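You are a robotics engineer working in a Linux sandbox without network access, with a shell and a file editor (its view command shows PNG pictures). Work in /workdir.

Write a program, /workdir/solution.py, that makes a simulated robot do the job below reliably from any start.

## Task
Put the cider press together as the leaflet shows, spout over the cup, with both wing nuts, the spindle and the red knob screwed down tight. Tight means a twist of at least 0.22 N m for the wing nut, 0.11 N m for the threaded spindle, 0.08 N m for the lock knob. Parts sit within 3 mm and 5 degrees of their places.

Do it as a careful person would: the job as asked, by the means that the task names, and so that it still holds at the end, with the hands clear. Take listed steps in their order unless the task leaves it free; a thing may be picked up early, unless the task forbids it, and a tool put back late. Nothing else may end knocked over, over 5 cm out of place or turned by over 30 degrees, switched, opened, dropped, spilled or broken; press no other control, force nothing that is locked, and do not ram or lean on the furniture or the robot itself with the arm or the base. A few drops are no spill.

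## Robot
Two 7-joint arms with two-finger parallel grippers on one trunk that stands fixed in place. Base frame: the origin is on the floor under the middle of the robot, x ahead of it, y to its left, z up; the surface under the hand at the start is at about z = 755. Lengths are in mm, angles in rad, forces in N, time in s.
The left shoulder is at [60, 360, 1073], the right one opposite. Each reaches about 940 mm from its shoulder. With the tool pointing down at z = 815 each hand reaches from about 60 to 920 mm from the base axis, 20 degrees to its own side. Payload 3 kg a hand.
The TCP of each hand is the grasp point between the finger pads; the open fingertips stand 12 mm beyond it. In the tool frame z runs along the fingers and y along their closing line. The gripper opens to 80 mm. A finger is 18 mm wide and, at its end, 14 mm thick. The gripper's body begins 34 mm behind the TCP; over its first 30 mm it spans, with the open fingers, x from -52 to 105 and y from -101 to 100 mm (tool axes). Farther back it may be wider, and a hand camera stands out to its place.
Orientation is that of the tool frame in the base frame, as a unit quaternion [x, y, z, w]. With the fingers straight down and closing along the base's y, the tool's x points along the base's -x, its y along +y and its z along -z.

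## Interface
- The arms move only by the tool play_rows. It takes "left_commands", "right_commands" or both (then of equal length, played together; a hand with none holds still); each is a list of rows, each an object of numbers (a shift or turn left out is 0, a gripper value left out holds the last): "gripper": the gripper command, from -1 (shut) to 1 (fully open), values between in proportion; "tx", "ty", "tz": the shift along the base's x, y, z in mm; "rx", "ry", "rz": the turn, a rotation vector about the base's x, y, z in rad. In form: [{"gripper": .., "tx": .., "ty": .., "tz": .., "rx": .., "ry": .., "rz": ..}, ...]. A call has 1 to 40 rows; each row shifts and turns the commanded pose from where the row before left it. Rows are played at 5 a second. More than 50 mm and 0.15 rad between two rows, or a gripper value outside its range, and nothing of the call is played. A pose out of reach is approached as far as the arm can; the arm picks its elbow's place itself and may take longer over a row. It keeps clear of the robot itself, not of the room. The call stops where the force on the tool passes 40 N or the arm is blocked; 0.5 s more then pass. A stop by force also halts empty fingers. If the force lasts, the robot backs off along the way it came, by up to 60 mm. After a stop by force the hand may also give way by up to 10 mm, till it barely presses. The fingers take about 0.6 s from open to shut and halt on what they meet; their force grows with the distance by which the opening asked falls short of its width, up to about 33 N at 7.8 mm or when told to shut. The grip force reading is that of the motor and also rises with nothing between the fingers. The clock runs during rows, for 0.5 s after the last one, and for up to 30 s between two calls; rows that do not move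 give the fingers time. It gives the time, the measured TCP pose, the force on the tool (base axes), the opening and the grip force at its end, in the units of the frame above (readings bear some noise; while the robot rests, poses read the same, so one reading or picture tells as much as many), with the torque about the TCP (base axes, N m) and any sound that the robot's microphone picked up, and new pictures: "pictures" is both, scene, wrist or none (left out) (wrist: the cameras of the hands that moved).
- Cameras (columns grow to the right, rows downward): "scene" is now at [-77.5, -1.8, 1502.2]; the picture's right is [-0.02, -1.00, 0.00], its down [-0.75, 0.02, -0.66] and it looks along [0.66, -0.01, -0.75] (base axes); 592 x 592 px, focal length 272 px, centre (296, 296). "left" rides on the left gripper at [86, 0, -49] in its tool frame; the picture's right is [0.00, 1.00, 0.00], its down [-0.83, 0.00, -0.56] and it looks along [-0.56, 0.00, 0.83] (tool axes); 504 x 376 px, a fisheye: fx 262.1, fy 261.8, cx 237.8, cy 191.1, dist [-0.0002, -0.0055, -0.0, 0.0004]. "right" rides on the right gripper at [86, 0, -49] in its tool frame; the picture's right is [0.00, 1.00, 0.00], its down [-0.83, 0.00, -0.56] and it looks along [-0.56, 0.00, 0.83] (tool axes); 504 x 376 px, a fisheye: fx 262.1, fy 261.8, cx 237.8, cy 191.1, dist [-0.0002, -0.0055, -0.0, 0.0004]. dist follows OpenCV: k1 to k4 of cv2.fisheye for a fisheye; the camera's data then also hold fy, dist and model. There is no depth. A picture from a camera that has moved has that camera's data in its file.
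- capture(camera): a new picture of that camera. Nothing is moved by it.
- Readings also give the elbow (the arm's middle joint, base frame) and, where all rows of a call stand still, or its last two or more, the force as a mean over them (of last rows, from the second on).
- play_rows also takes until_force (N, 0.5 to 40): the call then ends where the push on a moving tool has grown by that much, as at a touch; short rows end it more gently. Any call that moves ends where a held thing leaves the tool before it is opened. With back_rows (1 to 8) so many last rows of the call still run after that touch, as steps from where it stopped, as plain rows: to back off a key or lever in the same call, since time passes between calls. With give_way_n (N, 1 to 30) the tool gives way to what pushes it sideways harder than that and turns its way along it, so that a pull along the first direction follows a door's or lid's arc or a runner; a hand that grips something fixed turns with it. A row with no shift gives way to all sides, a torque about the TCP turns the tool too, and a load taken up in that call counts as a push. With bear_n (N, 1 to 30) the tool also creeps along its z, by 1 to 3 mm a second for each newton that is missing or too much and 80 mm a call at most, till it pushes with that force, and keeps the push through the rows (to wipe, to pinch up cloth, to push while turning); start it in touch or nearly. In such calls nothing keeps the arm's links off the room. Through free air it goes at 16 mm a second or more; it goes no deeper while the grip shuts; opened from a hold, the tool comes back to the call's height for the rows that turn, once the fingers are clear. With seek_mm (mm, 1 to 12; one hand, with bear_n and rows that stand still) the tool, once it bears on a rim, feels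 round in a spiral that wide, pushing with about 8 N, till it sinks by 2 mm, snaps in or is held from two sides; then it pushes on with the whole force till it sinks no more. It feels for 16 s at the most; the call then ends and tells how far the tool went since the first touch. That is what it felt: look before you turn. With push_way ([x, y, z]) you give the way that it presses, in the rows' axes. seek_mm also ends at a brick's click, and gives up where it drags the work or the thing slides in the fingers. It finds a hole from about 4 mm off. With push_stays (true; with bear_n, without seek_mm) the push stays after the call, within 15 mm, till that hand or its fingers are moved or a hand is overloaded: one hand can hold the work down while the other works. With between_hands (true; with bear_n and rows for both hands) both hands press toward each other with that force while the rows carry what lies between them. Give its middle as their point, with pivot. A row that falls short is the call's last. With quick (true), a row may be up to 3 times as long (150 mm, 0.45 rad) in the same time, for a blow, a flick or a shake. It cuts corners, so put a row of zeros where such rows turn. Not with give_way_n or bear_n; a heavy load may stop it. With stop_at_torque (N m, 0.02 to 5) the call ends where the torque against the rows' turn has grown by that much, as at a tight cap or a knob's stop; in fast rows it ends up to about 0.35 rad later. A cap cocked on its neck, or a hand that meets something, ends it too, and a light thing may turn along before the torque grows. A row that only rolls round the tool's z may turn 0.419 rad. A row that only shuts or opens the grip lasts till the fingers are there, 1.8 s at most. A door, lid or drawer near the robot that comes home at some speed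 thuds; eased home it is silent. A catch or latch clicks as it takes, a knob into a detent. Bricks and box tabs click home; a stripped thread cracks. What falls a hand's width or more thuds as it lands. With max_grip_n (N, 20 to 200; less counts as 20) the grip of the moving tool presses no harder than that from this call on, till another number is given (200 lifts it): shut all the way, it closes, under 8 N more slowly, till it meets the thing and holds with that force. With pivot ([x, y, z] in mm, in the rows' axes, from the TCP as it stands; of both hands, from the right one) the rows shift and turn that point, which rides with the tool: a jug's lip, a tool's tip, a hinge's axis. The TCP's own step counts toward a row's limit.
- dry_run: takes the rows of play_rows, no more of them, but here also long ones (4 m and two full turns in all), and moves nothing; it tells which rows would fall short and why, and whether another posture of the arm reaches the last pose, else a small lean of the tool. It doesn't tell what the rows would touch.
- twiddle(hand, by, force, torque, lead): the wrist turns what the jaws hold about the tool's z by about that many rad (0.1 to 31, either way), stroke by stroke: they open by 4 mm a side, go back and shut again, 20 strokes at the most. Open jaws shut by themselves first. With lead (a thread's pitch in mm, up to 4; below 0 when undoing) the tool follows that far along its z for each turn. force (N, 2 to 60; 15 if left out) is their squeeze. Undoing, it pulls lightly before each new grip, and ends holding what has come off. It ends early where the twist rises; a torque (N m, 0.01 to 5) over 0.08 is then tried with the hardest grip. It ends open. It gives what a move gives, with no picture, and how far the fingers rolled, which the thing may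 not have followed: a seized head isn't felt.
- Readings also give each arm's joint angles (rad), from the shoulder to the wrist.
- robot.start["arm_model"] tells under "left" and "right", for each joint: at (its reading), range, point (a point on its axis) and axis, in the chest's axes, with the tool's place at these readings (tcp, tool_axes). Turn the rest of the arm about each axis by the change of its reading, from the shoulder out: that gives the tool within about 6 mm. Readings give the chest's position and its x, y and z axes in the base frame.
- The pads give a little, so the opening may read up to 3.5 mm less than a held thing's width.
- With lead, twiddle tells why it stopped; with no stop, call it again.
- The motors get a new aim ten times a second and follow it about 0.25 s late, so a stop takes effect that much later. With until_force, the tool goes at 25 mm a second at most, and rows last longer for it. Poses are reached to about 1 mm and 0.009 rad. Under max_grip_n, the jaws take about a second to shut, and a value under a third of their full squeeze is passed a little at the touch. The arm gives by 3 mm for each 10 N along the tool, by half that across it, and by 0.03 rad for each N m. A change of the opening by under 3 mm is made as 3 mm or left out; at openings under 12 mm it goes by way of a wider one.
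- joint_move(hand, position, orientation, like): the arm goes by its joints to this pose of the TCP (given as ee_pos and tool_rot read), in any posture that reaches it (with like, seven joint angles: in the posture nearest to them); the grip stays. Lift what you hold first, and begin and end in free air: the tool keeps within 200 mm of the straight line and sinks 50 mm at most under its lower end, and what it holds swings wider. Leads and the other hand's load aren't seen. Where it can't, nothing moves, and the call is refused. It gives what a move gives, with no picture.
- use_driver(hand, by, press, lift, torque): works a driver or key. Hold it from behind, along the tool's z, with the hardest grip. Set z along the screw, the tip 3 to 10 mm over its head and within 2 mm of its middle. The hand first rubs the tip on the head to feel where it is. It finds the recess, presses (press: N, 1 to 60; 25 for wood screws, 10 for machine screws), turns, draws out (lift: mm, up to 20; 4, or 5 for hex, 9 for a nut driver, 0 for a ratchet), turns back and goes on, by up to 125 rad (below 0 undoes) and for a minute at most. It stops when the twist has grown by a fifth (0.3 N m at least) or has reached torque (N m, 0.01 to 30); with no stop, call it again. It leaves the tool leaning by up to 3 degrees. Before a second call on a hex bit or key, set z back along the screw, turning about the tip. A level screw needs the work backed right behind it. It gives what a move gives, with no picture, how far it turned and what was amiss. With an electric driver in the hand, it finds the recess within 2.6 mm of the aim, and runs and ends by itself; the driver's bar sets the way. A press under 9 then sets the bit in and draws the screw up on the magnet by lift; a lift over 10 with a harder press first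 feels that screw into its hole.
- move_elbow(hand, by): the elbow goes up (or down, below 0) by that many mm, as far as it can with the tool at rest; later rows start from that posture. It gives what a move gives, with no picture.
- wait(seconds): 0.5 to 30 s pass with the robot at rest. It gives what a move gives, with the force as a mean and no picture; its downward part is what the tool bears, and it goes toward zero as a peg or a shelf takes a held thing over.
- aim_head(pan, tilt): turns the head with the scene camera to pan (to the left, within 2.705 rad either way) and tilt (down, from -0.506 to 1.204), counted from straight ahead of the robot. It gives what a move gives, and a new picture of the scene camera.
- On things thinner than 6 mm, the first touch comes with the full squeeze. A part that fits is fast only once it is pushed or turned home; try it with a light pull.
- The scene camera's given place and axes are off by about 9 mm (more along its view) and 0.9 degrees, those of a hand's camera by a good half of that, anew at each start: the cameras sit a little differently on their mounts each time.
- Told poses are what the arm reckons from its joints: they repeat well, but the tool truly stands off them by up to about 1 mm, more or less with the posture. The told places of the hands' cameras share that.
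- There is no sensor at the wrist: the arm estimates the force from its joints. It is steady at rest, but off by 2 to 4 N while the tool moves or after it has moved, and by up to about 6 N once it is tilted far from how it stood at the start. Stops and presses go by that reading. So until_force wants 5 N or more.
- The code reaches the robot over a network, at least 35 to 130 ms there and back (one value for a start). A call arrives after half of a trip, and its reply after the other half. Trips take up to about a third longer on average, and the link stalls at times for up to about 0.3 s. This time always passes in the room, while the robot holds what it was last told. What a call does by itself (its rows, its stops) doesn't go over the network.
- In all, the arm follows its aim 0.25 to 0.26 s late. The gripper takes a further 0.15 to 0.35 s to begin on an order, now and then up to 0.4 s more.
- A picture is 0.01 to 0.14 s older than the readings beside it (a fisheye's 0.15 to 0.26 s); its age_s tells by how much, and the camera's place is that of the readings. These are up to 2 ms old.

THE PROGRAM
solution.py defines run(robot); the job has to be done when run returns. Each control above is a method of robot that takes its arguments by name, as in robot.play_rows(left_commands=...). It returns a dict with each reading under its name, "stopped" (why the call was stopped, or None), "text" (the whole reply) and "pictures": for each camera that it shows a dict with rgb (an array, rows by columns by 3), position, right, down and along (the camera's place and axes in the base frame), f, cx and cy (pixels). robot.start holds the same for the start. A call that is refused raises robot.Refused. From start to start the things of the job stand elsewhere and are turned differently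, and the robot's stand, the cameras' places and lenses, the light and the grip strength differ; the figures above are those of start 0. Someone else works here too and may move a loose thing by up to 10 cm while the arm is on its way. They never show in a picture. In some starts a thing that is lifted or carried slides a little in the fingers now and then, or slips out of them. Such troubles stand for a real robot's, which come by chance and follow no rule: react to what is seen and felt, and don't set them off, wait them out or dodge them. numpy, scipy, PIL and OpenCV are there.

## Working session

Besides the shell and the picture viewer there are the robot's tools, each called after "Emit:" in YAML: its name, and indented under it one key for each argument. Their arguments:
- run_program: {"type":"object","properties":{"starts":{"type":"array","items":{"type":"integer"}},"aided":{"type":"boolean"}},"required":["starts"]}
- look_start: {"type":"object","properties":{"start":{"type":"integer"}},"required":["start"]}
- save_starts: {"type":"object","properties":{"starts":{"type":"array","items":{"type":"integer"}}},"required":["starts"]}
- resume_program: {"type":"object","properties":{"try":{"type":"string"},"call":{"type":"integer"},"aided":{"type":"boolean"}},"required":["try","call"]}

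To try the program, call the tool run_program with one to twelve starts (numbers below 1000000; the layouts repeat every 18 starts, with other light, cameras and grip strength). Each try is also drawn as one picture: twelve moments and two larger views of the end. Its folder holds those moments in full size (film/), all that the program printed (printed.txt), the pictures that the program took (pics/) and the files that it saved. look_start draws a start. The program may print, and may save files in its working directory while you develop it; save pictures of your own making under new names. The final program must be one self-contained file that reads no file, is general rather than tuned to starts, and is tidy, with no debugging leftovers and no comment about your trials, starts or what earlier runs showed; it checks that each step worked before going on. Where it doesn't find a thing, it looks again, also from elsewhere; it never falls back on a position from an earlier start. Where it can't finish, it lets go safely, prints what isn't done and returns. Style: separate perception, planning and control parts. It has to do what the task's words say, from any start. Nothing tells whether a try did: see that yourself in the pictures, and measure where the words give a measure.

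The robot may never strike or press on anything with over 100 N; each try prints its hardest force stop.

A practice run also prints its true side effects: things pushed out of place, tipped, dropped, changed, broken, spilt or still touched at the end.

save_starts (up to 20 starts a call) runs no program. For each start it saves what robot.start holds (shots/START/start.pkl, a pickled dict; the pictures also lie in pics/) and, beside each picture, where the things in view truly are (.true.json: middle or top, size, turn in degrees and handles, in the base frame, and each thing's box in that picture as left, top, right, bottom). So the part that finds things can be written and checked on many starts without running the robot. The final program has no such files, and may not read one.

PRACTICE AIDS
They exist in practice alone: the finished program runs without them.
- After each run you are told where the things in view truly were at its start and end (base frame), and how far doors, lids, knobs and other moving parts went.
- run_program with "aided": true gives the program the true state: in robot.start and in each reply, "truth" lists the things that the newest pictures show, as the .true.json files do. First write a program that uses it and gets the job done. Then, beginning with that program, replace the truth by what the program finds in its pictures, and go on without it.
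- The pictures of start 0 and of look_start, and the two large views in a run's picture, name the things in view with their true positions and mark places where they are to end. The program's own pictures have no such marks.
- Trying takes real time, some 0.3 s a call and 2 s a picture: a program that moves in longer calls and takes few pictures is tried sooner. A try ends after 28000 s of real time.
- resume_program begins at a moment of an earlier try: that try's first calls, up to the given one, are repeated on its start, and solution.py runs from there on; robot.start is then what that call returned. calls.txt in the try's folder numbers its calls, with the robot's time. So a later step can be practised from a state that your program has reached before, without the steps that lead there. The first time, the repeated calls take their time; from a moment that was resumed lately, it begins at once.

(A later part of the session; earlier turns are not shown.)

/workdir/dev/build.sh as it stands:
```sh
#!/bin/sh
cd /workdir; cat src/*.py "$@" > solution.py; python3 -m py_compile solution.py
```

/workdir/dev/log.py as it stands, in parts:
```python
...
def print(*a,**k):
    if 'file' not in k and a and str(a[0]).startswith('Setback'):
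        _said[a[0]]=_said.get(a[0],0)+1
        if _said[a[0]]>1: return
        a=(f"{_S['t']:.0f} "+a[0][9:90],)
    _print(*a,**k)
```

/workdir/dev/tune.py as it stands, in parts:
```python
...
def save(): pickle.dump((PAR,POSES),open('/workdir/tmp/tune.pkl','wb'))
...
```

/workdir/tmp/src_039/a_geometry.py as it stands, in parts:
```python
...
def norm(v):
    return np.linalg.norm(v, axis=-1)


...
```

```bash
cd /workdir; grep -v "^ *[0-9.]* *#" runs/040_start41/log.txt | cut -c1-190 | head -120
```

```text
 676.2 == screw nut 1 (call 455)
 683.4 [0] press frame p[0] [728.6  44.6 878.1] y-2.0 t0.0 c1.3 e0.51 s0.4  0.2s
 685.8 [1] press frame p[1] [729.   44.5 878.1] y-2.0 t0.0 c1.1 e0.50 s0.4  0.2s
 691.9 == tighten_winged right nut 1 (call 466)
 700.0 == misfit nut 1 (call 474)
 700.0 [2] press frame p[2] [728.6  44.3 877.9] y-2.0 t0.0 c1.5 e0.54 s0.3  0.2s
 700.0 [3] track nut 1 p[2] [758.9 -56.4 989.2] y93.0 t0.5 c1.6 e0.63 s0.8  0.9s
 700.0    misfit 0.9 mm 0.5 deg
 700.0 == fetch nut 2 (call 474)
 709.1 [4] find nut 2 p[3, 4] [749.  -20.2 787.2] y-11.1 t90.0 c0.7 e0.54 s1.0  2.1s
 709.1 GRASP nut 2 None 6.8s
 709.1 == drag nut 2 (call 481)
 709.1 GRASP nut 2 None 73.6s
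 709.1 == drag nut 2 (call 481)
 754.2 [5] track nut 2 p[5] [750.5 -18.3 787.2] y-10.6 t90.0 c1.4 e0.58 s1.0  0.0s
 756.6 [6] track nut 2 p[6] [750.6 -18.4 787.2] y-10.0 t90.1 c1.5 e0.66 s1.0  0.0s
 765.9 == fetch nut 2 (call 500)
 776.0 [7] find nut 2 p[7, 8] [747.1 -17.6 784.8] y0.1 t90.0 c1.5 e0.72 s1.1  2.6s
 785.5 [8] find nut 2 p[9, 10] [745.1 -18.  787.1] y-1.4 t90.0 c0.9 e0.66 s1.2  2.2s
 785.5 GRASP nut 2 None 7.7s
 785.5 == drag nut 2 (call 515)
 785.5 GRASP nut 2 None 78.7s
 785.5 == drag nut 2 (call 515)
 824.5 [9] track nut 2 p[11] [745.3 -18.  787.2] y0.0 t90.0 c1.5 e0.71 s1.2  0.0s
 827.0 [10] track nut 2 p[12] [745.4 -18.  787.2] y0.5 t90.0 c1.7 e0.68 s0.9  0.1s
 836.2 == fetch nut 2 (call 532)
 854.3 [11] find nut 2 p[13, 14] [720.2 -31.8 786.7] y-28.6 t113.0 c1.7 e0.75 s1.1  2.6s
 854.3 GRASP nut 2 None 9.3s
 854.3 == drag nut 2 (call 544)
 892.0 [12] track nut 2 p[15] [720.4 -31.5 786.6] y-27.9 t113.2 c1.7 e0.70 s1.2  0.1s
 894.4 [13] track nut 2 p[16] [721.  -31.4 786.6] y-26.7 t113.3 c1.7 e0.69 s1.2  0.1s
 897.8 SETBACK the finger missed the nut 2
 897.8 == recover (call 557)
 902.6 == fetch nut 2 (call 561)
 915.9 [14] find nut 2 p[17, 18] [714.8 -32.2 782.7] y-51.9 t161.2 c1.0 e0.45 s0.8  2.4s
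 915.9 GRASP nut 2 None 9.1s
 915.9 == drag nut 2 (call 572)
 950.6 [15] track nut 2 p[19] [715.3 -31.  782.7] y-52.0 t161.1 c1.2 e0.62 s1.1  0.0s
 953.0 [16] track nut 2 p[20] [717.1 -29.7 782.8] y-53.4 t161.0 c1.6 e0.59 s1.1  0.0s
 962.2 == fetch nut 2 (call 586)
 974.1 [17] find nut 2 p[21, 22] [692.9 -32.6 775.5] y92.4 t90.0 c1.2 e0.56 s1.1  1.7s
 974.1 GRASP nut 2 left seat=False cost16.4 [ 3.9 -3.2 45.   0.  28. ] w34.7 o40.2 out[[0.0, 0.0, 73.0]] 3.7s
 997.0 [18] track nut 2 p[23] [694.1 -31.7 775.5] y93.4 t90.0 c1.5 e0.62 s1.1  0.0s
1000.1 [19] track nut 2 p[24] [694.2 -31.5 775.5] y92.9 t90.0 c1.6 e0.61 s1.1  0.1s
1008.1 [20] held nut 2 p[25] [695.7 -29.1 847.8] y83.8 t84.0 c0.9 e0.53 s1.1  0.1s
1008.1 == lay_down nut 2 (call 617)
1017.5 [21] held nut 2 p[26] [705.7 210.  800.2] y46.4 t91.2 c1.0 e0.58 s1.1  0.1s
1023.1 == fetch nut 2 (call 628)
1035.9 [22] find nut 2 p[27, 28] [705.1 210.8 775.4] y44.8 t90.0 c1.7 e0.62 s1.2  2.0s
1035.9 GRASP nut 2 left seat=True cost13.0 [-100    0    0] w40.1 o51.5 out[[0.0, 0.0, 73.0]] 0.3s
1042.1 [23] track nut 2 p[29] [705.1 210.8 775.4] y45.4 t90.1 c1.7 e0.65 s1.1  0.1s
1044.5 [24] track nut 2 p[30] [705.  210.8 775.4] y45.2 t89.9 c1.6 e0.67 s1.0  0.1s
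1052.1 [25] held nut 2 p[31] [703.8 212.2 846.9] y46.5 t91.0 c1.4 e0.60 s0.8  0.2s
1052.1 == seat nut 2 (call 652)
1059.2 == aim nut 2 (call 657)
1060.3 [26] held nut 2 p[32] [ 766.3  143.8 1023.2] y-20.8 t12.5 c-0.7 e0.32 s0.2  0.1s
1060.3 [27] press frame p[32] [730.3  46.2 878.9] y-1.9 t0.1 c-1.5 e0.64 s0.0  0.1s
1060.3 [28] track frame p[32] [729.8  46.1 878.9] y-1.8 t0.1 c0.4 e0.51 s0.0  0.0s
1060.3    aim [  1.    2.  -25.7] [-12.3   1.7   0. ] held [15.2  0.5 -1. ] [-91.6  -1.5  40.2]
1060.3 SETBACK the nut 2 cannot be seated as it is held
1060.3 == recover (call 659)
1066.6 == lay_down nut 2 (call 664)
1073.7 [29] held nut 2 p[33] [704.9 369.2 803.3] y-1.9 t77.6 c1.1 e0.65 s0.8  0.2s
1073.7 SETBACK the nut 2 does not lie still in the hand
1073.7 == recover (call 670)
1075.6 == lay_down nut 2 (call 671)
1078.8 [30] held nut 2 p[34] [704.9 369.3 800.1] y-0.3 t88.5 c1.3 e0.67 s0.8  0.2s
1084.6 == fetch nut 2 (call 678)
1094.2 [31] find nut 2 p[35, 36] [705.6 370.1 775.4] y-1.0 t90.0 c1.6 e0.65 s1.1  1.8s
1094.2 GRASP nut 2 left seat=True cost4.7 [-90   1   0] w40.2 o51.5 out[[0.0, 0.0, 73.0]] 0.5s
1099.9 [32] track nut 2 p[37] [705.6 369.7 775.4] y-1.9 t90.1 c1.6 e0.68 s1.1  0.0s
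1102.4 [33] track nut 2 p[38] [705.7 369.8 775.3] y-2.2 t90.1 c1.6 e0.67 s1.1  0.0s
1109.0 SETBACK a move was stopped: stopped in row 4 (left hand): the held thing left the tool; the commanded pose is now the measured one
1109.0 == recover (call 696)
1111.9 == fetch nut 2 (call 698)
1121.2 Traceback (most recent call last):
  File "solution.py", line 2713, in run
    try: _run(robot)
         ~~~~^^^^^^^
  File "solution.py", line 2634, in run
    while undone and persist(fitter, partial(advance, fitter, undone[0]), 24):
                     ~~~~~~~^^^^^^^^^^^^^^^^^^^^^^^^^^^^^^^^^^^^^^^^^^^^^^^^^
  File "solution.py", line 2568, in persist
    if step():
       ~~~~^^
  File "solution.py", line 2763, in advance
    return _adv3(fitter,name)
  File "solution.py", line 2752, in advance
    return _adv(fitter,name)
  File "solution.py", line 2609, in advance
    fitter.fetch(name)
    ~~~~~~~~~~~~^^^^^^
  File "solution.py", line 2697, in w
    try: r=fn(self,*a,**k)
           ~~^^^^^^^^^^^^^
  File "solution.py", line 2266, in fetch
    self.scout.locate(name)
    ~~~~~~~~~~~~~~~~~^^^^^^
  File "solution.py", line 2132, in locate
    pictures = self.look_round(target, 150 + 1.1 * shape.radius, 2)
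  File "solution.py", line 2074, in look_round
    pictures.append(hand.look())
                    ~~~~~~~~~^^
  File "solution.py", line 2666, in _look2
    p=_look(self); p.n=_S['pic']; _S['pic']+=1; d=self.link.readings['pictures'][self.side]
  File "solution.py", line 1983, in look
    picture = Picture(self.link.call("capture", camera=self.side)["pictures"][self.side], self.mount, self.opening)
                      ~~~~~~~~~~~~~~^^^^^^^^^^^^^^^^^^^^^^^^^^^^^
  File "solution.py", line 2649, in _logged
    if time.time()-_S['t0']>globals().get('REAL',3300) or _S['n']-_S['n0']>1600: raise RuntimeError('watchdog')
                                                                                 ^^^^^^^^^^^^^^^^^^^^^^^^^^^^^^
RuntimeError: watchdog
```

```bash
cd /workdir; sh dev/build.sh; python3 dev/lint.py solution.py | grep -v "unused local"; awk 'length>120' src/*.py; wc -l solution.py; grep -n "open(\|pickle\|import " solution.py; head -30 solution.py; cp solution.py tmp/solution_041.py; cp -r src tmp/src_041
```

```text
unknown attrs set()
2637 solution.py
6:import itertools
7:from contextlib import suppress
8:from dataclasses import dataclass, field, replace
9:from functools import partial
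11:import cv2
12:import numpy as np
13:from scipy.sparse.csgraph import dijkstra
14:from scipy.spatial import ConvexHull, cKDTree
15:from scipy.spatial.transform import Rotation
"""Puts the cider press together in the leaflet's order.

The file has five parts: geometry, models of the parts, perception, planning and control,
followed by the job itself. Lengths are in mm, angles in rad, poses are 4 x 4 matrices.
"""
import itertools
from contextlib import suppress
from dataclasses import dataclass, field, replace
from functools import partial

import cv2
import numpy as np
from scipy.sparse.csgraph import dijkstra
from scipy.spatial import ConvexHull, cKDTree
from scipy.spatial.transform import Rotation

# ======================================================================================
# Geometry
# ======================================================================================

X, Y, Z = np.eye(3)
DEG = np.pi / 180
inverse = np.linalg.inv


def pose_of(rotation=None, position=(0, 0, 0)):
    pose = np.eye(4)
    if rotation is not None:
        pose[:3, :3] = rotation
    pose[:3, 3] = position
```

Emit:
run_program:
  starts: [36,37,42,43,47,50,56,59,63,64]

```text
start 36: the program ran to its end; ended at 1294 s after 876 calls; force stops 0; side effects: none; picture: runs/041_start36/film.png
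truly, at the start (base frame, mm): enamel juice cup middle [330.0, 145.0, 787.0], turned -90.0 degrees; cup strainer middle [330.0, 235.0, 783.0], turned -90.0 degrees; spouted pan middle [462.0, 190.0, 786.0], turned -90.0 degrees; slatted cage middle [489.0, 345.0, 804.0], turned -167.0 degrees; pressing disc middle [325.0, 338.0, 786.0], turned -95.0 degrees; cross beam middle [520.0, -290.0, 790.0], turned -90.0 degrees; hand wheel middle [420.0, -335.0, 785.0], turned -90.0 degrees; wing nut middle [252.0, -156.0, 763.0], turned -155.0 degrees; wing nut middle [574.0, -369.0, 763.0], turned -176.0 degrees; threaded spindle middle [252.0, -341.0, 766.0], turned -165.0 degrees; lock knob middle [392.0, -192.0, 782.0], turned -88.0 degrees; press frame middle [418.0, -20.0, 877.0], turned -90.0 degrees; cider making board middle [415.0, -20.0, 793.0], turned -90.0 degrees; leaflet middle [770.0, 205.0, 888.0], turned -89.0 degrees
truly, at the end (base frame, mm): enamel juice cup middle [361.0, -19.0, 799.0], turned 173.0 degrees; cup strainer middle [362.0, -19.0, 815.0], turned 121.0 degrees; spouted pan middle [437.0, -20.0, 842.0], turned -91.0 degrees; slatted cage middle [451.0, -20.0, 877.0], turned 150.0 degrees; pressing disc middle [451.0, -19.0, 911.0], turned -160.0 degrees; cross beam middle [451.0, -20.0, 972.0], turned -91.0 degrees; hand wheel middle [451.0, -20.0, 1016.0], turned -106.0 degrees; wing nut middle [449.0, -121.0, 989.0], turned 36.0 degrees; wing nut middle [451.0, 79.0, 989.0], turned 17.0 degrees; threaded spindle middle [451.0, -20.0, 980.0], turned -13.0 degrees; lock knob middle [451.0, -20.0, 1038.0], turned -49.0 degrees
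truly, parts that move: serving turntable turns from 0 (shut) to 360 (open) degrees: -0 at the start, -0 to -0 on the way, -0 at the end
Setback: the fingers met something on the way to the spindle.
Setback: joint_move was refused: it found no way there; nothing moved.
The press is put together.

start 37: the program ran to its end; ended at 1062 s after 741 calls; force stops 0; side effects: none; picture: runs/041_start37/film.png
truly, at the start (base frame, mm): enamel juice cup middle [563.0, 58.0, 787.0], turned 149.0 degrees; cup strainer middle [580.0, 135.0, 783.0], turned -90.0 degrees; spouted pan middle [712.0, 90.0, 786.0], turned -90.0 degrees; slatted cage middle [736.0, 234.0, 804.0], turned -49.0 degrees; pressing disc middle [563.0, 296.0, 782.0], turned 116.0 degrees; cross beam middle [770.0, -390.0, 790.0], turned -90.0 degrees; hand wheel middle [670.0, -435.0, 785.0], turned -90.0 degrees; wing nut middle [564.0, -282.0, 775.0], turned -153.0 degrees; wing nut middle [517.0, -183.0, 764.0], turned 4.0 degrees; threaded spindle middle [486.0, -265.0, 766.0], turned -178.0 degrees; lock knob middle [489.0, -328.0, 770.0], turned 129.0 degrees; press frame middle [668.0, -120.0, 877.0], turned -90.0 degrees; cider making board middle [665.0, -120.0, 793.0], turned -90.0 degrees
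truly, at the end (base frame, mm): enamel juice cup middle [610.0, -119.0, 799.0], turned 150.0 degrees; cup strainer middle [611.0, -119.0, 815.0], turned -108.0 degrees; spouted pan middle [687.0, -120.0, 842.0], turned -90.0 degrees; slatted cage middle [700.0, -119.0, 877.0], turned -139.0 degrees; pressing disc middle [700.0, -120.0, 911.0], turned -25.0 degrees; cross beam middle [701.0, -119.0, 972.0], turned -91.0 degrees; hand wheel middle [700.0, -120.0, 1016.0], turned -62.0 degrees; wing nut middle [701.0, -20.0, 989.0], turned 23.0 degrees; wing nut middle [698.0, -220.0, 989.0], turned 156.0 degrees; threaded spindle middle [701.0, -119.0, 980.0], turned 163.0 degrees; lock knob middle [701.0, -119.0, 1038.0], turned 150.0 degrees
The press is put together.

start 42: the program ran to its end; ended at 1343 s after 875 calls; force stops 0; side effects: none; picture: runs/041_start42/film.png
truly, at the start (base frame, mm): enamel juice cup middle [630.0, 45.0, 787.0], turned -90.0 degrees; cup strainer middle [630.0, 135.0, 783.0], turned -90.0 degrees; spouted pan middle [762.0, 90.0, 786.0], turned -90.0 degrees; slatted cage middle [799.0, 247.0, 804.0], turned 161.0 degrees; pressing disc middle [563.0, 270.0, 782.0], turned 78.0 degrees; cross beam middle [820.0, -390.0, 790.0], turned -90.0 degrees; hand wheel middle [720.0, -435.0, 785.0], turned -90.0 degrees; wing nut middle [593.0, -265.0, 775.0], turned -70.0 degrees; wing nut middle [687.0, -274.0, 775.0], turned 101.0 degrees; threaded spindle middle [727.0, -278.0, 778.0], turned -173.0 degrees; lock knob middle [557.0, -174.0, 770.0], turned -174.0 degrees; press frame middle [718.0, -120.0, 877.0], turned -90.0 degrees; cider making board middle [715.0, -120.0, 793.0], turned -90.0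 degrees
truly, at the end (base frame, mm): enamel juice cup middle [663.0, -120.0, 799.0], turned -79.0 degrees; cup strainer middle [664.0, -120.0, 815.0], turned 148.0 degrees; spouted pan middle [738.0, -120.0, 842.0], turned -90.0 degrees; slatted cage middle [751.0, -119.0, 877.0], turned 73.0 degrees; pressing disc middle [752.0, -118.0, 911.0], turned 27.0 degrees; cross beam middle [752.0, -120.0, 972.0], turned -90.0 degrees; hand wheel middle [752.0, -121.0, 1016.0], turned -58.0 degrees; wing nut middle [752.0, -20.0, 989.0], turned 12.0 degrees; wing nut middle [751.0, -220.0, 989.0], turned 109.0 degrees; threaded spindle middle [752.0, -120.0, 980.0], turned 139.0 degrees; lock knob middle [752.0, -120.0, 1038.0], turned -91.0 degrees
Setback: a move was stopped: stopped in row 4 (left hand): the held thing left the tool; the commanded pose is now the measured one.
Setback: a move was stopped: stopped (left hand): the held thing left the tool; the commanded pose is now the measured one.
Setback: a move was stopped: stopped in row 5 (left hand): the held thing left the tool; the commanded pose is now the measured one.
The press is put together.

start 43: the program ran to its end; ended at 1072 s after 759 calls; force stops 0; side effects: none; picture: runs/041_start43/film.png
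truly, at the start (base frame, mm): enamel juice cup middle [580.0, 145.0, 787.0], turned -90.0 degrees; cup strainer middle [513.0, 240.0, 769.0], turned -12.0 degrees; spouted pan middle [712.0, 190.0, 786.0], turned -90.0 degrees; slatted cage middle [752.0, 335.0, 804.0], turned 163.0 degrees; pressing disc middle [604.0, 347.0, 786.0], turned -128.0 degrees; cross beam middle [770.0, -290.0, 790.0], turned -90.0 degrees; hand wheel middle [670.0, -335.0, 785.0], turned -90.0 degrees; wing nut middle [496.0, -112.0, 763.0], turned -13.0 degrees; wing nut middle [543.0, -185.0, 775.0], turned -172.0 degrees; threaded spindle middle [590.0, -212.0, 778.0], turned 112.0 degrees; lock knob middle [510.0, -253.0, 770.0], turned 44.0 degrees; press frame middle [668.0, -20.0, 877.0], turned -90.0 degrees; cider making board middle [665.0, -20.0, 793.0], turned -90.0 degrees
truly, at the end (base frame, mm): enamel juice cup middle [611.0, -20.0, 799.0], turned -105.0 degrees; cup strainer middle [612.0, -21.0, 815.0], turned -5.0 degrees; spouted pan middle [686.0, -21.0, 842.0], turned -91.0 degrees; slatted cage middle [700.0, -21.0, 877.0], turned -152.0 degrees; pressing disc middle [700.0, -21.0, 911.0], turned -38.0 degrees; cross beam middle [699.0, -21.0, 972.0], turned -91.0 degrees; hand wheel middle [699.0, -21.0, 1016.0], turned -76.0 degrees; wing nut middle [701.0, 79.0, 989.0], turned -24.0 degrees; wing nut middle [698.0, -121.0, 989.0], turned 160.0 degrees; threaded spindle middle [699.0, -21.0, 980.0], turned 159.0 degrees; lock knob middle [699.0, -21.0, 1038.0], turned 54.0 degrees
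The press is put together.

start 47: the program ran to its end; ended at 1177 s after 825 calls; force stops 0; side effects: none; picture: runs/041_start47/film.png
truly, at the start (base frame, mm): enamel juice cup middle [530.0, 145.0, 787.0], turned -90.0 degrees; cup strainer middle [456.0, 232.0, 768.0], turned 171.0 degrees; spouted pan middle [662.0, 190.0, 786.0], turned -90.0 degrees; slatted cage middle [699.0, 358.0, 804.0], turned 153.0 degrees; pressing disc middle [473.0, 368.0, 785.0], turned 31.0 degrees; cross beam middle [720.0, -290.0, 790.0], turned -90.0 degrees; hand wheel middle [620.0, -335.0, 785.0], turned -90.0 degrees; wing nut middle [453.0, -199.0, 763.0], turned -133.0 degrees; wing nut middle [438.0, -262.0, 763.0], turned 154.0 degrees; threaded spindle middle [580.0, -187.0, 778.0], turned 101.0 degrees; lock knob middle [484.0, -143.0, 782.0], turned -1.0 degrees; press frame middle [618.0, -20.0, 877.0], turned -90.0 degrees; cider making board middle [615.0, -20.0, 793.0], turned -90.0 degrees
truly, at the end (base frame, mm): enamel juice cup middle [561.0, -23.0, 799.0], turned -90.0 degrees; cup strainer middle [562.0, -22.0, 815.0], turned 143.0 degrees; spouted pan middle [637.0, -21.0, 842.0], turned -89.0 degrees; slatted cage middle [651.0, -22.0, 877.0], turned 49.0 degrees; pressing disc middle [651.0, -22.0, 911.0], turned -90.0 degrees; cross beam middle [651.0, -21.0, 972.0], turned -89.0 degrees; hand wheel middle [651.0, -21.0, 1016.0], turned -59.0 degrees; wing nut middle [650.0, 78.0, 989.0], turned -43.0 degrees; wing nut middle [651.0, -122.0, 989.0], turned 14.0 degrees; threaded spindle middle [651.0, -21.0, 980.0], turned -165.0 degrees; lock knob middle [651.0, -21.0, 1038.0], turned 80.0 degrees
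Setback: the cup has moved.
The press is put together.

start 50: the program ran to its end; ended at 1115 s after 770 calls; force stops 0; side effects: none; picture: runs/041_start50/film.png
truly, at the start (base frame, mm): enamel juice cup middle [580.0, 95.0, 787.0], turned -90.0 degrees; cup strainer middle [508.0, 179.0, 769.0], turned 131.0 degrees; spouted pan middle [712.0, 140.0, 786.0], turned -90.0 degrees; slatted cage middle [720.0, 265.0, 804.0], turned -90.0 degrees; pressing disc middle [546.0, 321.0, 786.0], turned -134.0 degrees; cross beam middle [770.0, -340.0, 790.0], turned -90.0 degrees; hand wheel middle [670.0, -385.0, 785.0], turned -90.0 degrees; wing nut middle [537.0, -263.0, 774.0], turned 37.0 degrees; wing nut middle [599.0, -234.0, 775.0], turned 114.0 degrees; threaded spindle middle [717.0, -235.0, 781.0], turned -142.0 degrees; lock knob middle [511.0, -400.0, 770.0], turned -92.0 degrees; press frame middle [668.0, -70.0, 877.0], turned -90.0 degrees; cider making board middle [665.0, -70.0, 793.0], turned -90.0 degrees; leaflet middle [1024.0, 175.0, 888.0], turned -90.0 degrees
truly, at the end (base frame, mm): enamel juice cup middle [611.0, -69.0, 799.0], turned -102.0 degrees; cup strainer middle [612.0, -69.0, 815.0], turned -63.0 degrees; spouted pan middle [687.0, -70.0, 842.0], turned -90.0 degrees; slatted cage middle [701.0, -70.0, 877.0], turned 178.0 degrees; pressing disc middle [700.0, -70.0, 911.0], turned -45.0 degrees; cross beam middle [701.0, -69.0, 972.0], turned -91.0 degrees; hand wheel middle [702.0, -70.0, 1016.0], turned -61.0 degrees; wing nut middle [701.0, 30.0, 989.0], turned 23.0 degrees; wing nut middle [699.0, -170.0, 989.0], turned -169.0 degrees; threaded spindle middle [701.0, -69.0, 980.0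], turned 144.0 degrees; lock knob middle [701.0, -69.0, 1038.0], turned 20.0 degrees
The press is put together.

start 56: the program ran to its end; ended at 1700 s after 1135 calls; force stops 1, the hardest at 40 N; side effects: none; picture: runs/041_start56/film.png
truly, at the start (base frame, mm): enamel juice cup middle [655.0, 159.0, 787.0], turned -78.0 degrees; cup strainer middle [680.0, 235.0, 783.0], turned -90.0 degrees; spouted pan middle [812.0, 190.0, 786.0], turned -90.0 degrees; slatted cage middle [861.0, 327.0, 804.0], turned -87.0 degrees; pressing disc middle [673.0, 358.0, 786.0], turned -147.0 degrees; cross beam middle [870.0, -290.0, 790.0], turned -90.0 degrees; hand wheel middle [770.0, -335.0, 785.0], turned -90.0 degrees; wing nut middle [735.0, -212.0, 775.0], turned -17.0 degrees; wing nut middle [578.0, -179.0, 763.0], turned 97.0 degrees; threaded spindle middle [785.0, -205.0, 819.0], turned -90.0 degrees; lock knob middle [613.0, -230.0, 769.0], turned -63.0 degrees; press frame middle [768.0, -20.0, 877.0], turned -90.0 degrees; cider making board middle [765.0, -20.0, 793.0], turned -90.0 degrees
truly, at the end (base frame, mm): enamel juice cup middle [679.0, -35.0, 799.0], turned 63.0 degrees; cup strainer middle [680.0, -35.0, 815.0], turned -130.0 degrees; spouted pan middle [755.0, -31.0, 842.0], turned -87.0 degrees; slatted cage middle [769.0, -31.0, 877.0], turned -71.0 degrees; pressing disc middle [770.0, -31.0, 911.0], turned 107.0 degrees; cross beam middle [769.0, -30.0, 972.0], turned -87.0 degrees; hand wheel middle [768.0, -31.0, 1016.0], turned -42.0 degrees; wing nut middle [762.0, 70.0, 989.0], turned -37.0 degrees; wing nut middle [773.0, -130.0, 989.0], turned 50.0 degrees; threaded spindle middle [769.0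, -30.0, 980.0], turned -83.0 degrees; lock knob middle [769.0, -30.0, 1038.0], turned -170.0 degrees
Setback: the fingers missed the nut 1.
Setback: the fingers missed the nut 2.
Setback: a move was stopped: stopped in row 3 (right hand): the held thing left the tool; the commanded pose is now the measured one.
The press is put together.

start 59: the program ran to its end; ended at 1192 s after 802 calls; force stops 1, the hardest at 40 N; side effects: none; picture: runs/041_start59/film.png
truly, at the start (base frame, mm): enamel juice cup middle [654.0, 198.0, 787.0], turned -78.0 degrees; cup strainer middle [680.0, 285.0, 783.0], turned -90.0 degrees; spouted pan middle [812.0, 240.0, 786.0], turned -90.0 degrees; slatted cage middle [866.0, 376.0, 804.0], turned -69.0 degrees; pressing disc middle [685.0, 419.0, 786.0], turned 88.0 degrees; cross beam middle [870.0, -240.0, 790.0], turned -90.0 degrees; hand wheel middle [770.0, -285.0, 785.0], turned -90.0 degrees; wing nut middle [649.0, -134.0, 775.0], turned -101.0 degrees; wing nut middle [581.0, -233.0, 763.0], turned -100.0 degrees; threaded spindle middle [765.0, -152.0, 782.0], turned -162.0 degrees; lock knob middle [670.0, -260.0, 782.0], turned -90.0 degrees; press frame middle [768.0, 30.0, 877.0], turned -90.0 degrees; cider making board middle [765.0, 30.0, 793.0], turned -90.0 degrees
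truly, at the end (base frame, mm): enamel juice cup middle [679.0, 46.0, 799.0], turned -74.0 degrees; cup strainer middle [680.0, 46.0, 815.0], turned -41.0 degrees; spouted pan middle [754.0, 43.0, 842.0], turned -93.0 degrees; slatted cage middle [768.0, 43.0, 877.0], turned -52.0 degrees; pressing disc middle [768.0, 43.0, 911.0], turned 38.0 degrees; cross beam middle [768.0, 42.0, 972.0], turned 87.0 degrees; hand wheel middle [769.0, 42.0, 1016.0], turned 28.0 degrees; wing nut middle [772.0, 143.0, 989.0], turned 41.0 degrees; wing nut middle [763.0, -57.0, 989.0], turned 120.0 degrees; threaded spindle middle [768.0, 42.0, 980.0], turned -172.0 degrees; lock knob middle [768.0, 42.0, 1038.0], turned -153.0 degrees
Setback: a move was stopped: stopped (left hand): the held thing left the tool; the commanded pose is now the measured one.
The press is put together.

start 63: the program ran to its end; ended at 1393 s after 935 calls; force stops 0; side effects: none; picture: runs/041_start63/film.png
truly, at the start (base frame, mm): enamel juice cup middle [680.0, 145.0, 787.0], turned -90.0 degrees; cup strainer middle [680.0, 235.0, 783.0], turned -90.0 degrees; spouted pan middle [812.0, 190.0, 786.0], turned -90.0 degrees; slatted cage middle [868.0, 348.0, 804.0], turned -64.0 degrees; pressing disc middle [678.0, 324.0, 786.0], turned -176.0 degrees; cross beam middle [870.0, -290.0, 790.0], turned -90.0 degrees; hand wheel middle [770.0, -335.0, 785.0], turned -90.0 degrees; wing nut middle [619.0, -120.0, 765.0], turned -172.0 degrees; wing nut middle [580.0, -278.0, 763.0], turned 117.0 degrees; threaded spindle middle [715.0, -198.0, 778.0], turned 127.0 degrees; lock knob middle [820.0, -200.0, 782.0], turned 154.0 degrees; press frame middle [768.0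, -20.0, 877.0], turned -90.0 degrees; cider making board middle [765.0, -20.0, 793.0], turned -90.0 degrees
truly, at the end (base frame, mm): enamel juice cup middle [675.0, -37.0, 799.0], turned -56.0 degrees; cup strainer middle [675.0, -37.0, 815.0], turned -132.0 degrees; spouted pan middle [751.0, -36.0, 842.0], turned -89.0 degrees; slatted cage middle [764.0, -35.0, 877.0], turned -44.0 degrees; pressing disc middle [764.0, -36.0, 911.0], turned 69.0 degrees; cross beam middle [764.0, -35.0, 972.0], turned -89.0 degrees; hand wheel middle [763.0, -35.0, 1016.0], turned -45.0 degrees; wing nut middle [762.0, 65.0, 989.0], turned -65.0 degrees; wing nut middle [765.0, -135.0, 989.0], turned 114.0 degrees; threaded spindle middle [764.0, -35.0, 980.0], turned 107.0 degrees; lock knob middle [764.0, -35.0, 1038.0], turned -177.0 degrees
Setback: a move was stopped: stopped in row 5 (right hand): the held thing left the tool; the commanded pose is now the measured one.
The press is put together.

start 64: the program ran to its end; ended at 1308 s after 891 calls; force stops 0; side effects: none; picture: runs/041_start64/film.png
truly, at the start (base frame, mm): enamel juice cup middle [654.0, 251.0, 787.0], turned -152.0 degrees; cup strainer middle [680.0, 335.0, 783.0], turned -90.0 degrees; spouted pan middle [812.0, 290.0, 786.0], turned -90.0 degrees; slatted cage middle [857.0, 433.0, 804.0], turned -57.0 degrees; pressing disc middle [658.0, 497.0, 782.0], turned -59.0 degrees; cross beam middle [870.0, -190.0, 790.0], turned -90.0 degrees; hand wheel middle [770.0, -235.0, 785.0], turned -90.0 degrees; wing nut middle [680.0, -40.0, 778.0], turned -90.0 degrees; wing nut middle [597.0, -36.0, 763.0], turned 173.0 degrees; threaded spindle middle [626.0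, -113.0, 772.0], turned 160.0 degrees; lock knob middle [604.0, -181.0, 770.0], turned 28.0 degrees; press frame middle [768.0, 80.0, 877.0], turned -90.0 degrees; cider making board middle [765.0, 80.0, 793.0], turned -90.0 degrees
truly, at the end (base frame, mm): enamel juice cup middle [690.0, 90.0, 799.0], turned -168.0 degrees; cup strainer middle [691.0, 90.0, 815.0], turned -65.0 degrees; spouted pan middle [766.0, 87.0, 842.0], turned -92.0 degrees; slatted cage middle [780.0, 87.0, 877.0], turned -52.0 degrees; pressing disc middle [780.0, 87.0, 911.0], turned 157.0 degrees; cross beam middle [780.0, 87.0, 972.0], turned -92.0 degrees; hand wheel middle [781.0, 87.0, 1016.0], turned 46.0 degrees; wing nut middle [783.0, 187.0, 989.0], turned -115.0 degrees; wing nut middle [776.0, -13.0, 989.0], turned 45.0 degrees; threaded spindle middle [780.0, 87.0, 980.0], turned 134.0 degrees; lock knob middle [780.0, 87.0, 1038.0], turned -96.0 degrees
Setback: a move was stopped: stopped (right hand): the held thing left the tool; the commanded pose is now the measured one.
Setback: the nut 2 is not in its place.
The press is put together.
```

```bash
cd /workdir; cmp solution.py tmp/solution_041.py && echo same; ls runs/041_start56 runs/041_start56/film; for s in 36 37 42 43 47 50 56 59 63 64; do echo $s $(grep -c "left the tool" runs/041_start$s/printed.txt) $(grep -c Setback runs/041_start$s/printed.txt); done; grep -v "joint_move$\|wait$\|capture$\|play_rows$" runs/041_start56/calls.txt | head; grep -n "#" solution.py | grep -v "====" | cut -c1-140
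```

```text
same
runs/041_start56:
calls.txt
film
film.png
pics
printed.txt
solution.py

runs/041_start56/film:
00_0s.png
01_51s.png
02_114s.png
03_179s.png
04_283s.png
05_394s.png
06_597s.png
07_779s.png
08_965s.png
09_1187s.png
10_1388s.png
11_1700s.png
36 0 2
37 0 0
42 3 3
43 0 0
47 0 1
50 0 0
56 1 3
59 1 1
63 1 1
64 1 2
18:# Geometry
194:# Models: the parts (origin on the axis at the underside, z up) and the hand
274:# The turn about z after which a part looks the same again (0: any turn).
284:    lead_in: float  # how far the part slides in after it has first met the press
285:    period: float = 0.0  # of the turns about z at which it fits (0: at any)
286:    pitch: float = 0.0  # of its thread, if it is screwed on
287:    travel: float = 0.0  # how far the thread then draws it down
288:    hidden: bool = False  # from the hand's camera by the part itself
291:# In the leaflet's order.
313:    spins: tuple  # in degrees, as are the next two
314:    give: float  # how far a spin may be altered to make the closing axis level
315:    most_lean: int  # of the fingers from the part's axis, about the closing axis
316:    inset: float = 5.0  # of the contact beyond the TCP
317:    play: float = 15.0  # added to the width for going on and off
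339:    height: float  # of the TCP over the part's underside
341:    opening: float  # for turning back
393:# Perception: colours
396:# Tints are (log red/green, log blue/green, log brightness), less those of the board in the same camera.
397:# Each material is a mixture of Gaussians: (share, three means, three spreads).
451:# Perception: pictures, and fitting a model's edges to them
632:INDEPENDENT_POINTS = 40  # neighbouring edge points share their errors, so a sight counts for no more than these
684:# Perception: finding the board
726:# Perception: searching for a part by its colours and its outline
1076:# Planning: the arms' kinematics, room to move, and paths
1094:        self.low[3], self.low[5] = 0.68, -0.25  # short of a straight elbow and of a folded wrist
1097:        self.shunned = []  # postures to which no path was found
1098:        self.clockwise = np.sign(self.axes[6] @ self.tool_at[:3, 2])  # the last joint's sense when it screws down
1363:# Planning: grasps, and where and how a held part is set down
1368:LEEWAY = 4.0  # the least room round the hand's body
1369:MOST_PULL = 40  # by which the frame may be drawn nearer
1370:FLATTEST = -0.45  # the upward share of the way that the fingers point
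1377:    held: np.ndarray  # the part's pose in the tool frame once the fingers have shut
1382:    lay: np.ndarray  # the part's attitude for laying it down again
1384:    posture: np.ndarray = None  # at the beginning of the approach
1392:    posture: np.ndarray  # while the part hovers over its place
1614:    costs += [4 * max(-tool[2, 0], 0) for tool in tools]  # a low camera sees little of the place
1615:    costs += [0.5 * (tool @ in_tool - pose)[2, 3] for tool, pose in zip(tools, poses)]  # the part would fall this far
1661:# Kinds of grasps in the order in which they are tried, each with whether it is to seat the part.
1695:STEEP_LEANS, FLAT_LEANS = range(-42, 43, 7), (-70, -63, -56, -49, 49, 56, 63, 70)  # of a dragging hand, in degrees
1704:    posture: np.ndarray  # at the beginning of the approach
1824:# Control: one hand's moves, grip and camera
1865:    opening: float  # for letting it go
1867:    lay: np.ndarray  # its attitude for laying it down again
1878:    LONGEST_STEP = np.array([0.8, 0.8, 0.8, 0.8, 0.35, 0.8, 2.0])  # in a longer joint move the hand may stray
1989:# Control: moving about the bench, and looking for things
1999:        self.press = ["frame"]  # and the parts that sit on it
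2001:        self.unseen = PRESS_HEIGHT  # over the table; up to it there may be things that have not been found
2109:                with suppress(Setback):  # it is searched for again when its turn comes
2189:        if seat.pitch:  # the thread centres the part: what is in doubt is how far down it is, and how it is turned
2218:# Control: taking, seating and screwing the parts
2221:NUT_TWIST, ROUND_TWIST, SLIP_TWIST = 0.55, 0.35, 0.06  # in N m, as the arm reads them
2229:        self.failed = []  # tool poses at which the part in question could not be taken
2256:        if hand.grip(0):  # a part that is wedged against the ground needs room to turn between the pads
2341:        wide = min(load.opening + 25, WIDE_OPEN)  # so that a part that topples is not caught between the pads
2523:                stopped = hand.slide(pull, 25) or hand.slide((goal - hand.pose)[:3, 3] * (1, 1, 0), 25)  # the arm gives
2551:# The job
2554:PATIENCE = 800.0  # in s, with one step
```

View /workdir/runs/041_start56/film.png

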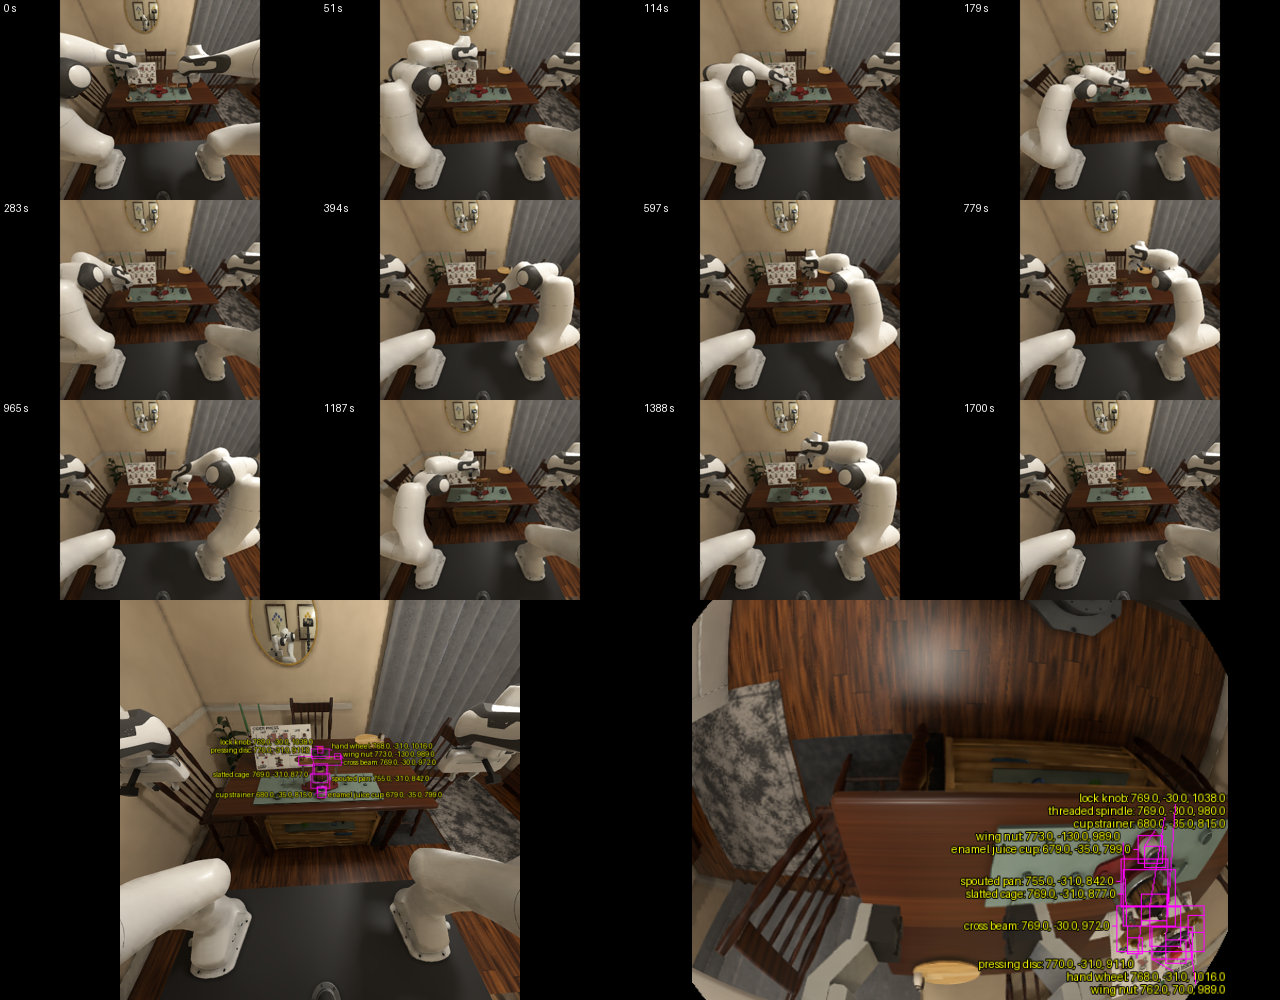

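```bash
cd /workdir; cat > tmp/chk.py <<'EOF'
import numpy as np, glob
from PIL import Image, ImageDraw
# true end middles: cup, strainer, pan, cage, disc, beam, wheel, nut, nut, spindle, knob; pan turn, beam turn; frame axis at start
E={36:([(361,-19),(362,-19),(437,-20),(451,-20),(451,-19),(451,-20),(451,-20),(449,-121),(451,79),(451,-20),(451,-20)],-91,-91,(418,-20)),
37:([(610,-119),(611,-119),(687,-120),(700,-119),(700,-120),(701,-119),(700,-120),(698,-220),(701,-20),(701,-119),(701,-119)],-90,-91,(668,-120)),
42:([(663,-120),(664,-120),(738,-120),(751,-119),(752,-118),(752,-120),(752,-121),(751,-220),(752,-20),(752,-120),(752,-120)],-90,-90,(718,-120)),
43:([(611,-20),(612,-21),(686,-21),(700,-21),(700,-21),(699,-21),(699,-21),(698,-121),(701,79),(699,-21),(699,-21)],-91,-91,(668,-20)),
47:([(561,-23),(562,-22),(637,-21),(651,-22),(651,-22),(651,-21),(651,-21),(651,-122),(650,78),(651,-21),(651,-21)],-89,-89,(618,-20)),
50:([(611,-69),(612,-69),(687,-70),(701,-70),(700,-70),(701,-69),(702,-70),(699,-170),(701,30),(701,-69),(701,-69)],-90,-91,(668,-70)),
56:([(679,-35),(680,-35),(755,-31),(769,-31),(770,-31),(769,-30),(768,-31),(773,-130),(762,70),(769,-30),(769,-30)],-87,-87,(768,-20)),
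59:([(679,46),(680,46),(754,43),(768,43),(768,43),(768,42),(769,42),(763,-57),(772,143),(768,42),(768,42)],-93,-93,(768,30)),
63:([(675,-37),(675,-37),(751,-36),(764,-35),(764,-36),(764,-35),(763,-35),(765,-135),(762,65),(764,-35),(764,-35)],-89,-89,(768,-20)),
64:([(690,90),(691,90),(766,87),(780,87),(780,87),(780,87),(781,87),(776,-13),(783,187),(780,87),(780,87)],-92,-92,(768,80))}
nom=np.array([(-89.5,0),(-88.7,0),(-13.5,0),(0,0),(0,0),(0,0),(0,0),(0,-100),(0,100),(0,0),(0,0)])
for s,(p,pt,bt,f) in E.items():
    p=np.array(p,float); c=(p[7]+p[8])/2; y=(p[8]-p[7]); y/=np.linalg.norm(y); x=np.array([y[1],-y[0]])
    off=np.linalg.norm(np.c_[(p-c)@x,(p-c)@y]-nom,axis=1); yaw=np.degrees(np.arctan2(x[1],x[0]))-90
    print(s,'worst off %.1f mm'%off.max(),'pan/beam turn %.1f %.1f'%(pt-yaw,bt-yaw),'frame moved %.0f'%np.linalg.norm(c-33*x-f))
M=Image.new('RGB',(5*336,2*251))
for k,s in enumerate(E):
    im=Image.open(sorted(glob.glob(f'runs/041_start{s}/pics/*.png'),key=lambda f:int(f.split('/')[-1].split('_')[0]))[-1]).convert('RGB').resize((336,251)); ImageDraw.Draw(im).text((4,4),str(s),fill='yellow'); M.paste(im,(k%5*336,k//5*251))
M.save('tmp/ends.png')
EOF
python3 tmp/chk.py
```

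```text
36 worst off 2.2 mm pan/beam turn -0.4 -0.4 frame moved 1
37 worst off 1.8 mm pan/beam turn 0.9 -0.1 frame moved 2
42 worst off 2.1 mm pan/beam turn 0.3 0.3 frame moved 1
43 worst off 1.8 mm pan/beam turn -0.1 -0.1 frame moved 2
47 worst off 1.1 mm pan/beam turn 0.7 0.7 frame moved 2
50 worst off 2.0 mm pan/beam turn 0.6 -0.4 frame moved 1
56 worst off 2.7 mm pan/beam turn -0.1 -0.1 frame moved 35
59 worst off 1.8 mm pan/beam turn -0.4 -0.4 frame moved 36
63 worst off 1.3 mm pan/beam turn 0.1 0.1 frame moved 41
64 worst off 1.5 mm pan/beam turn 0.0 0.0 frame moved 23
```

View /workdir/tmp/ends.png

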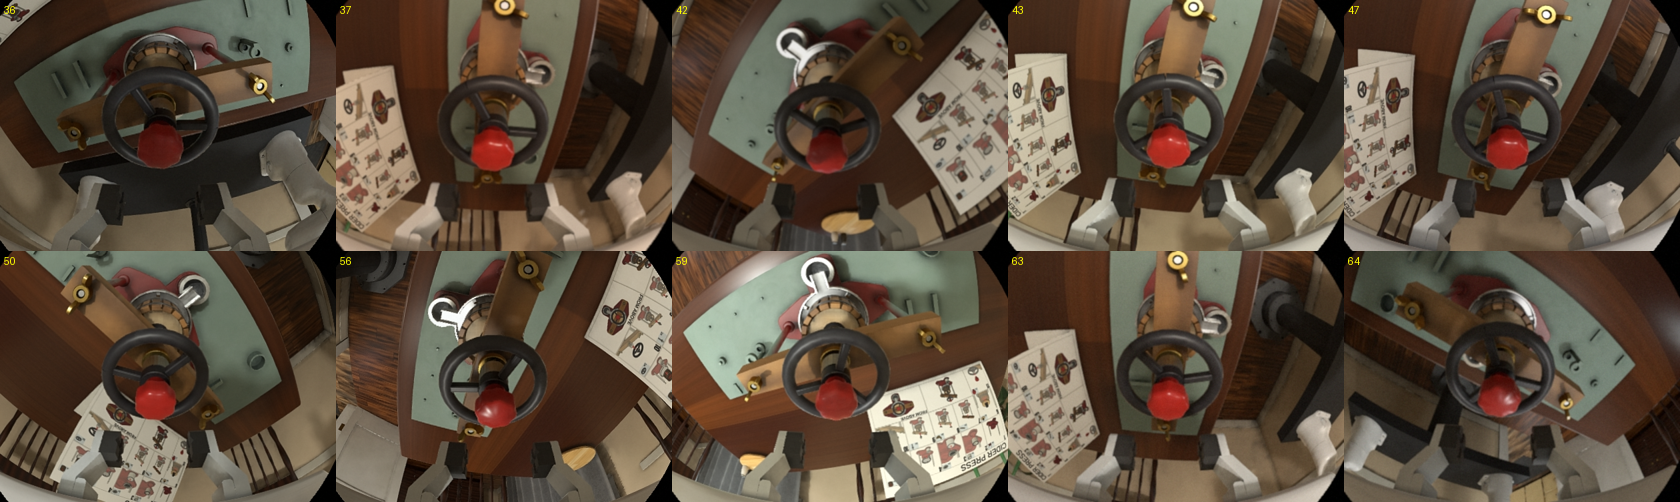

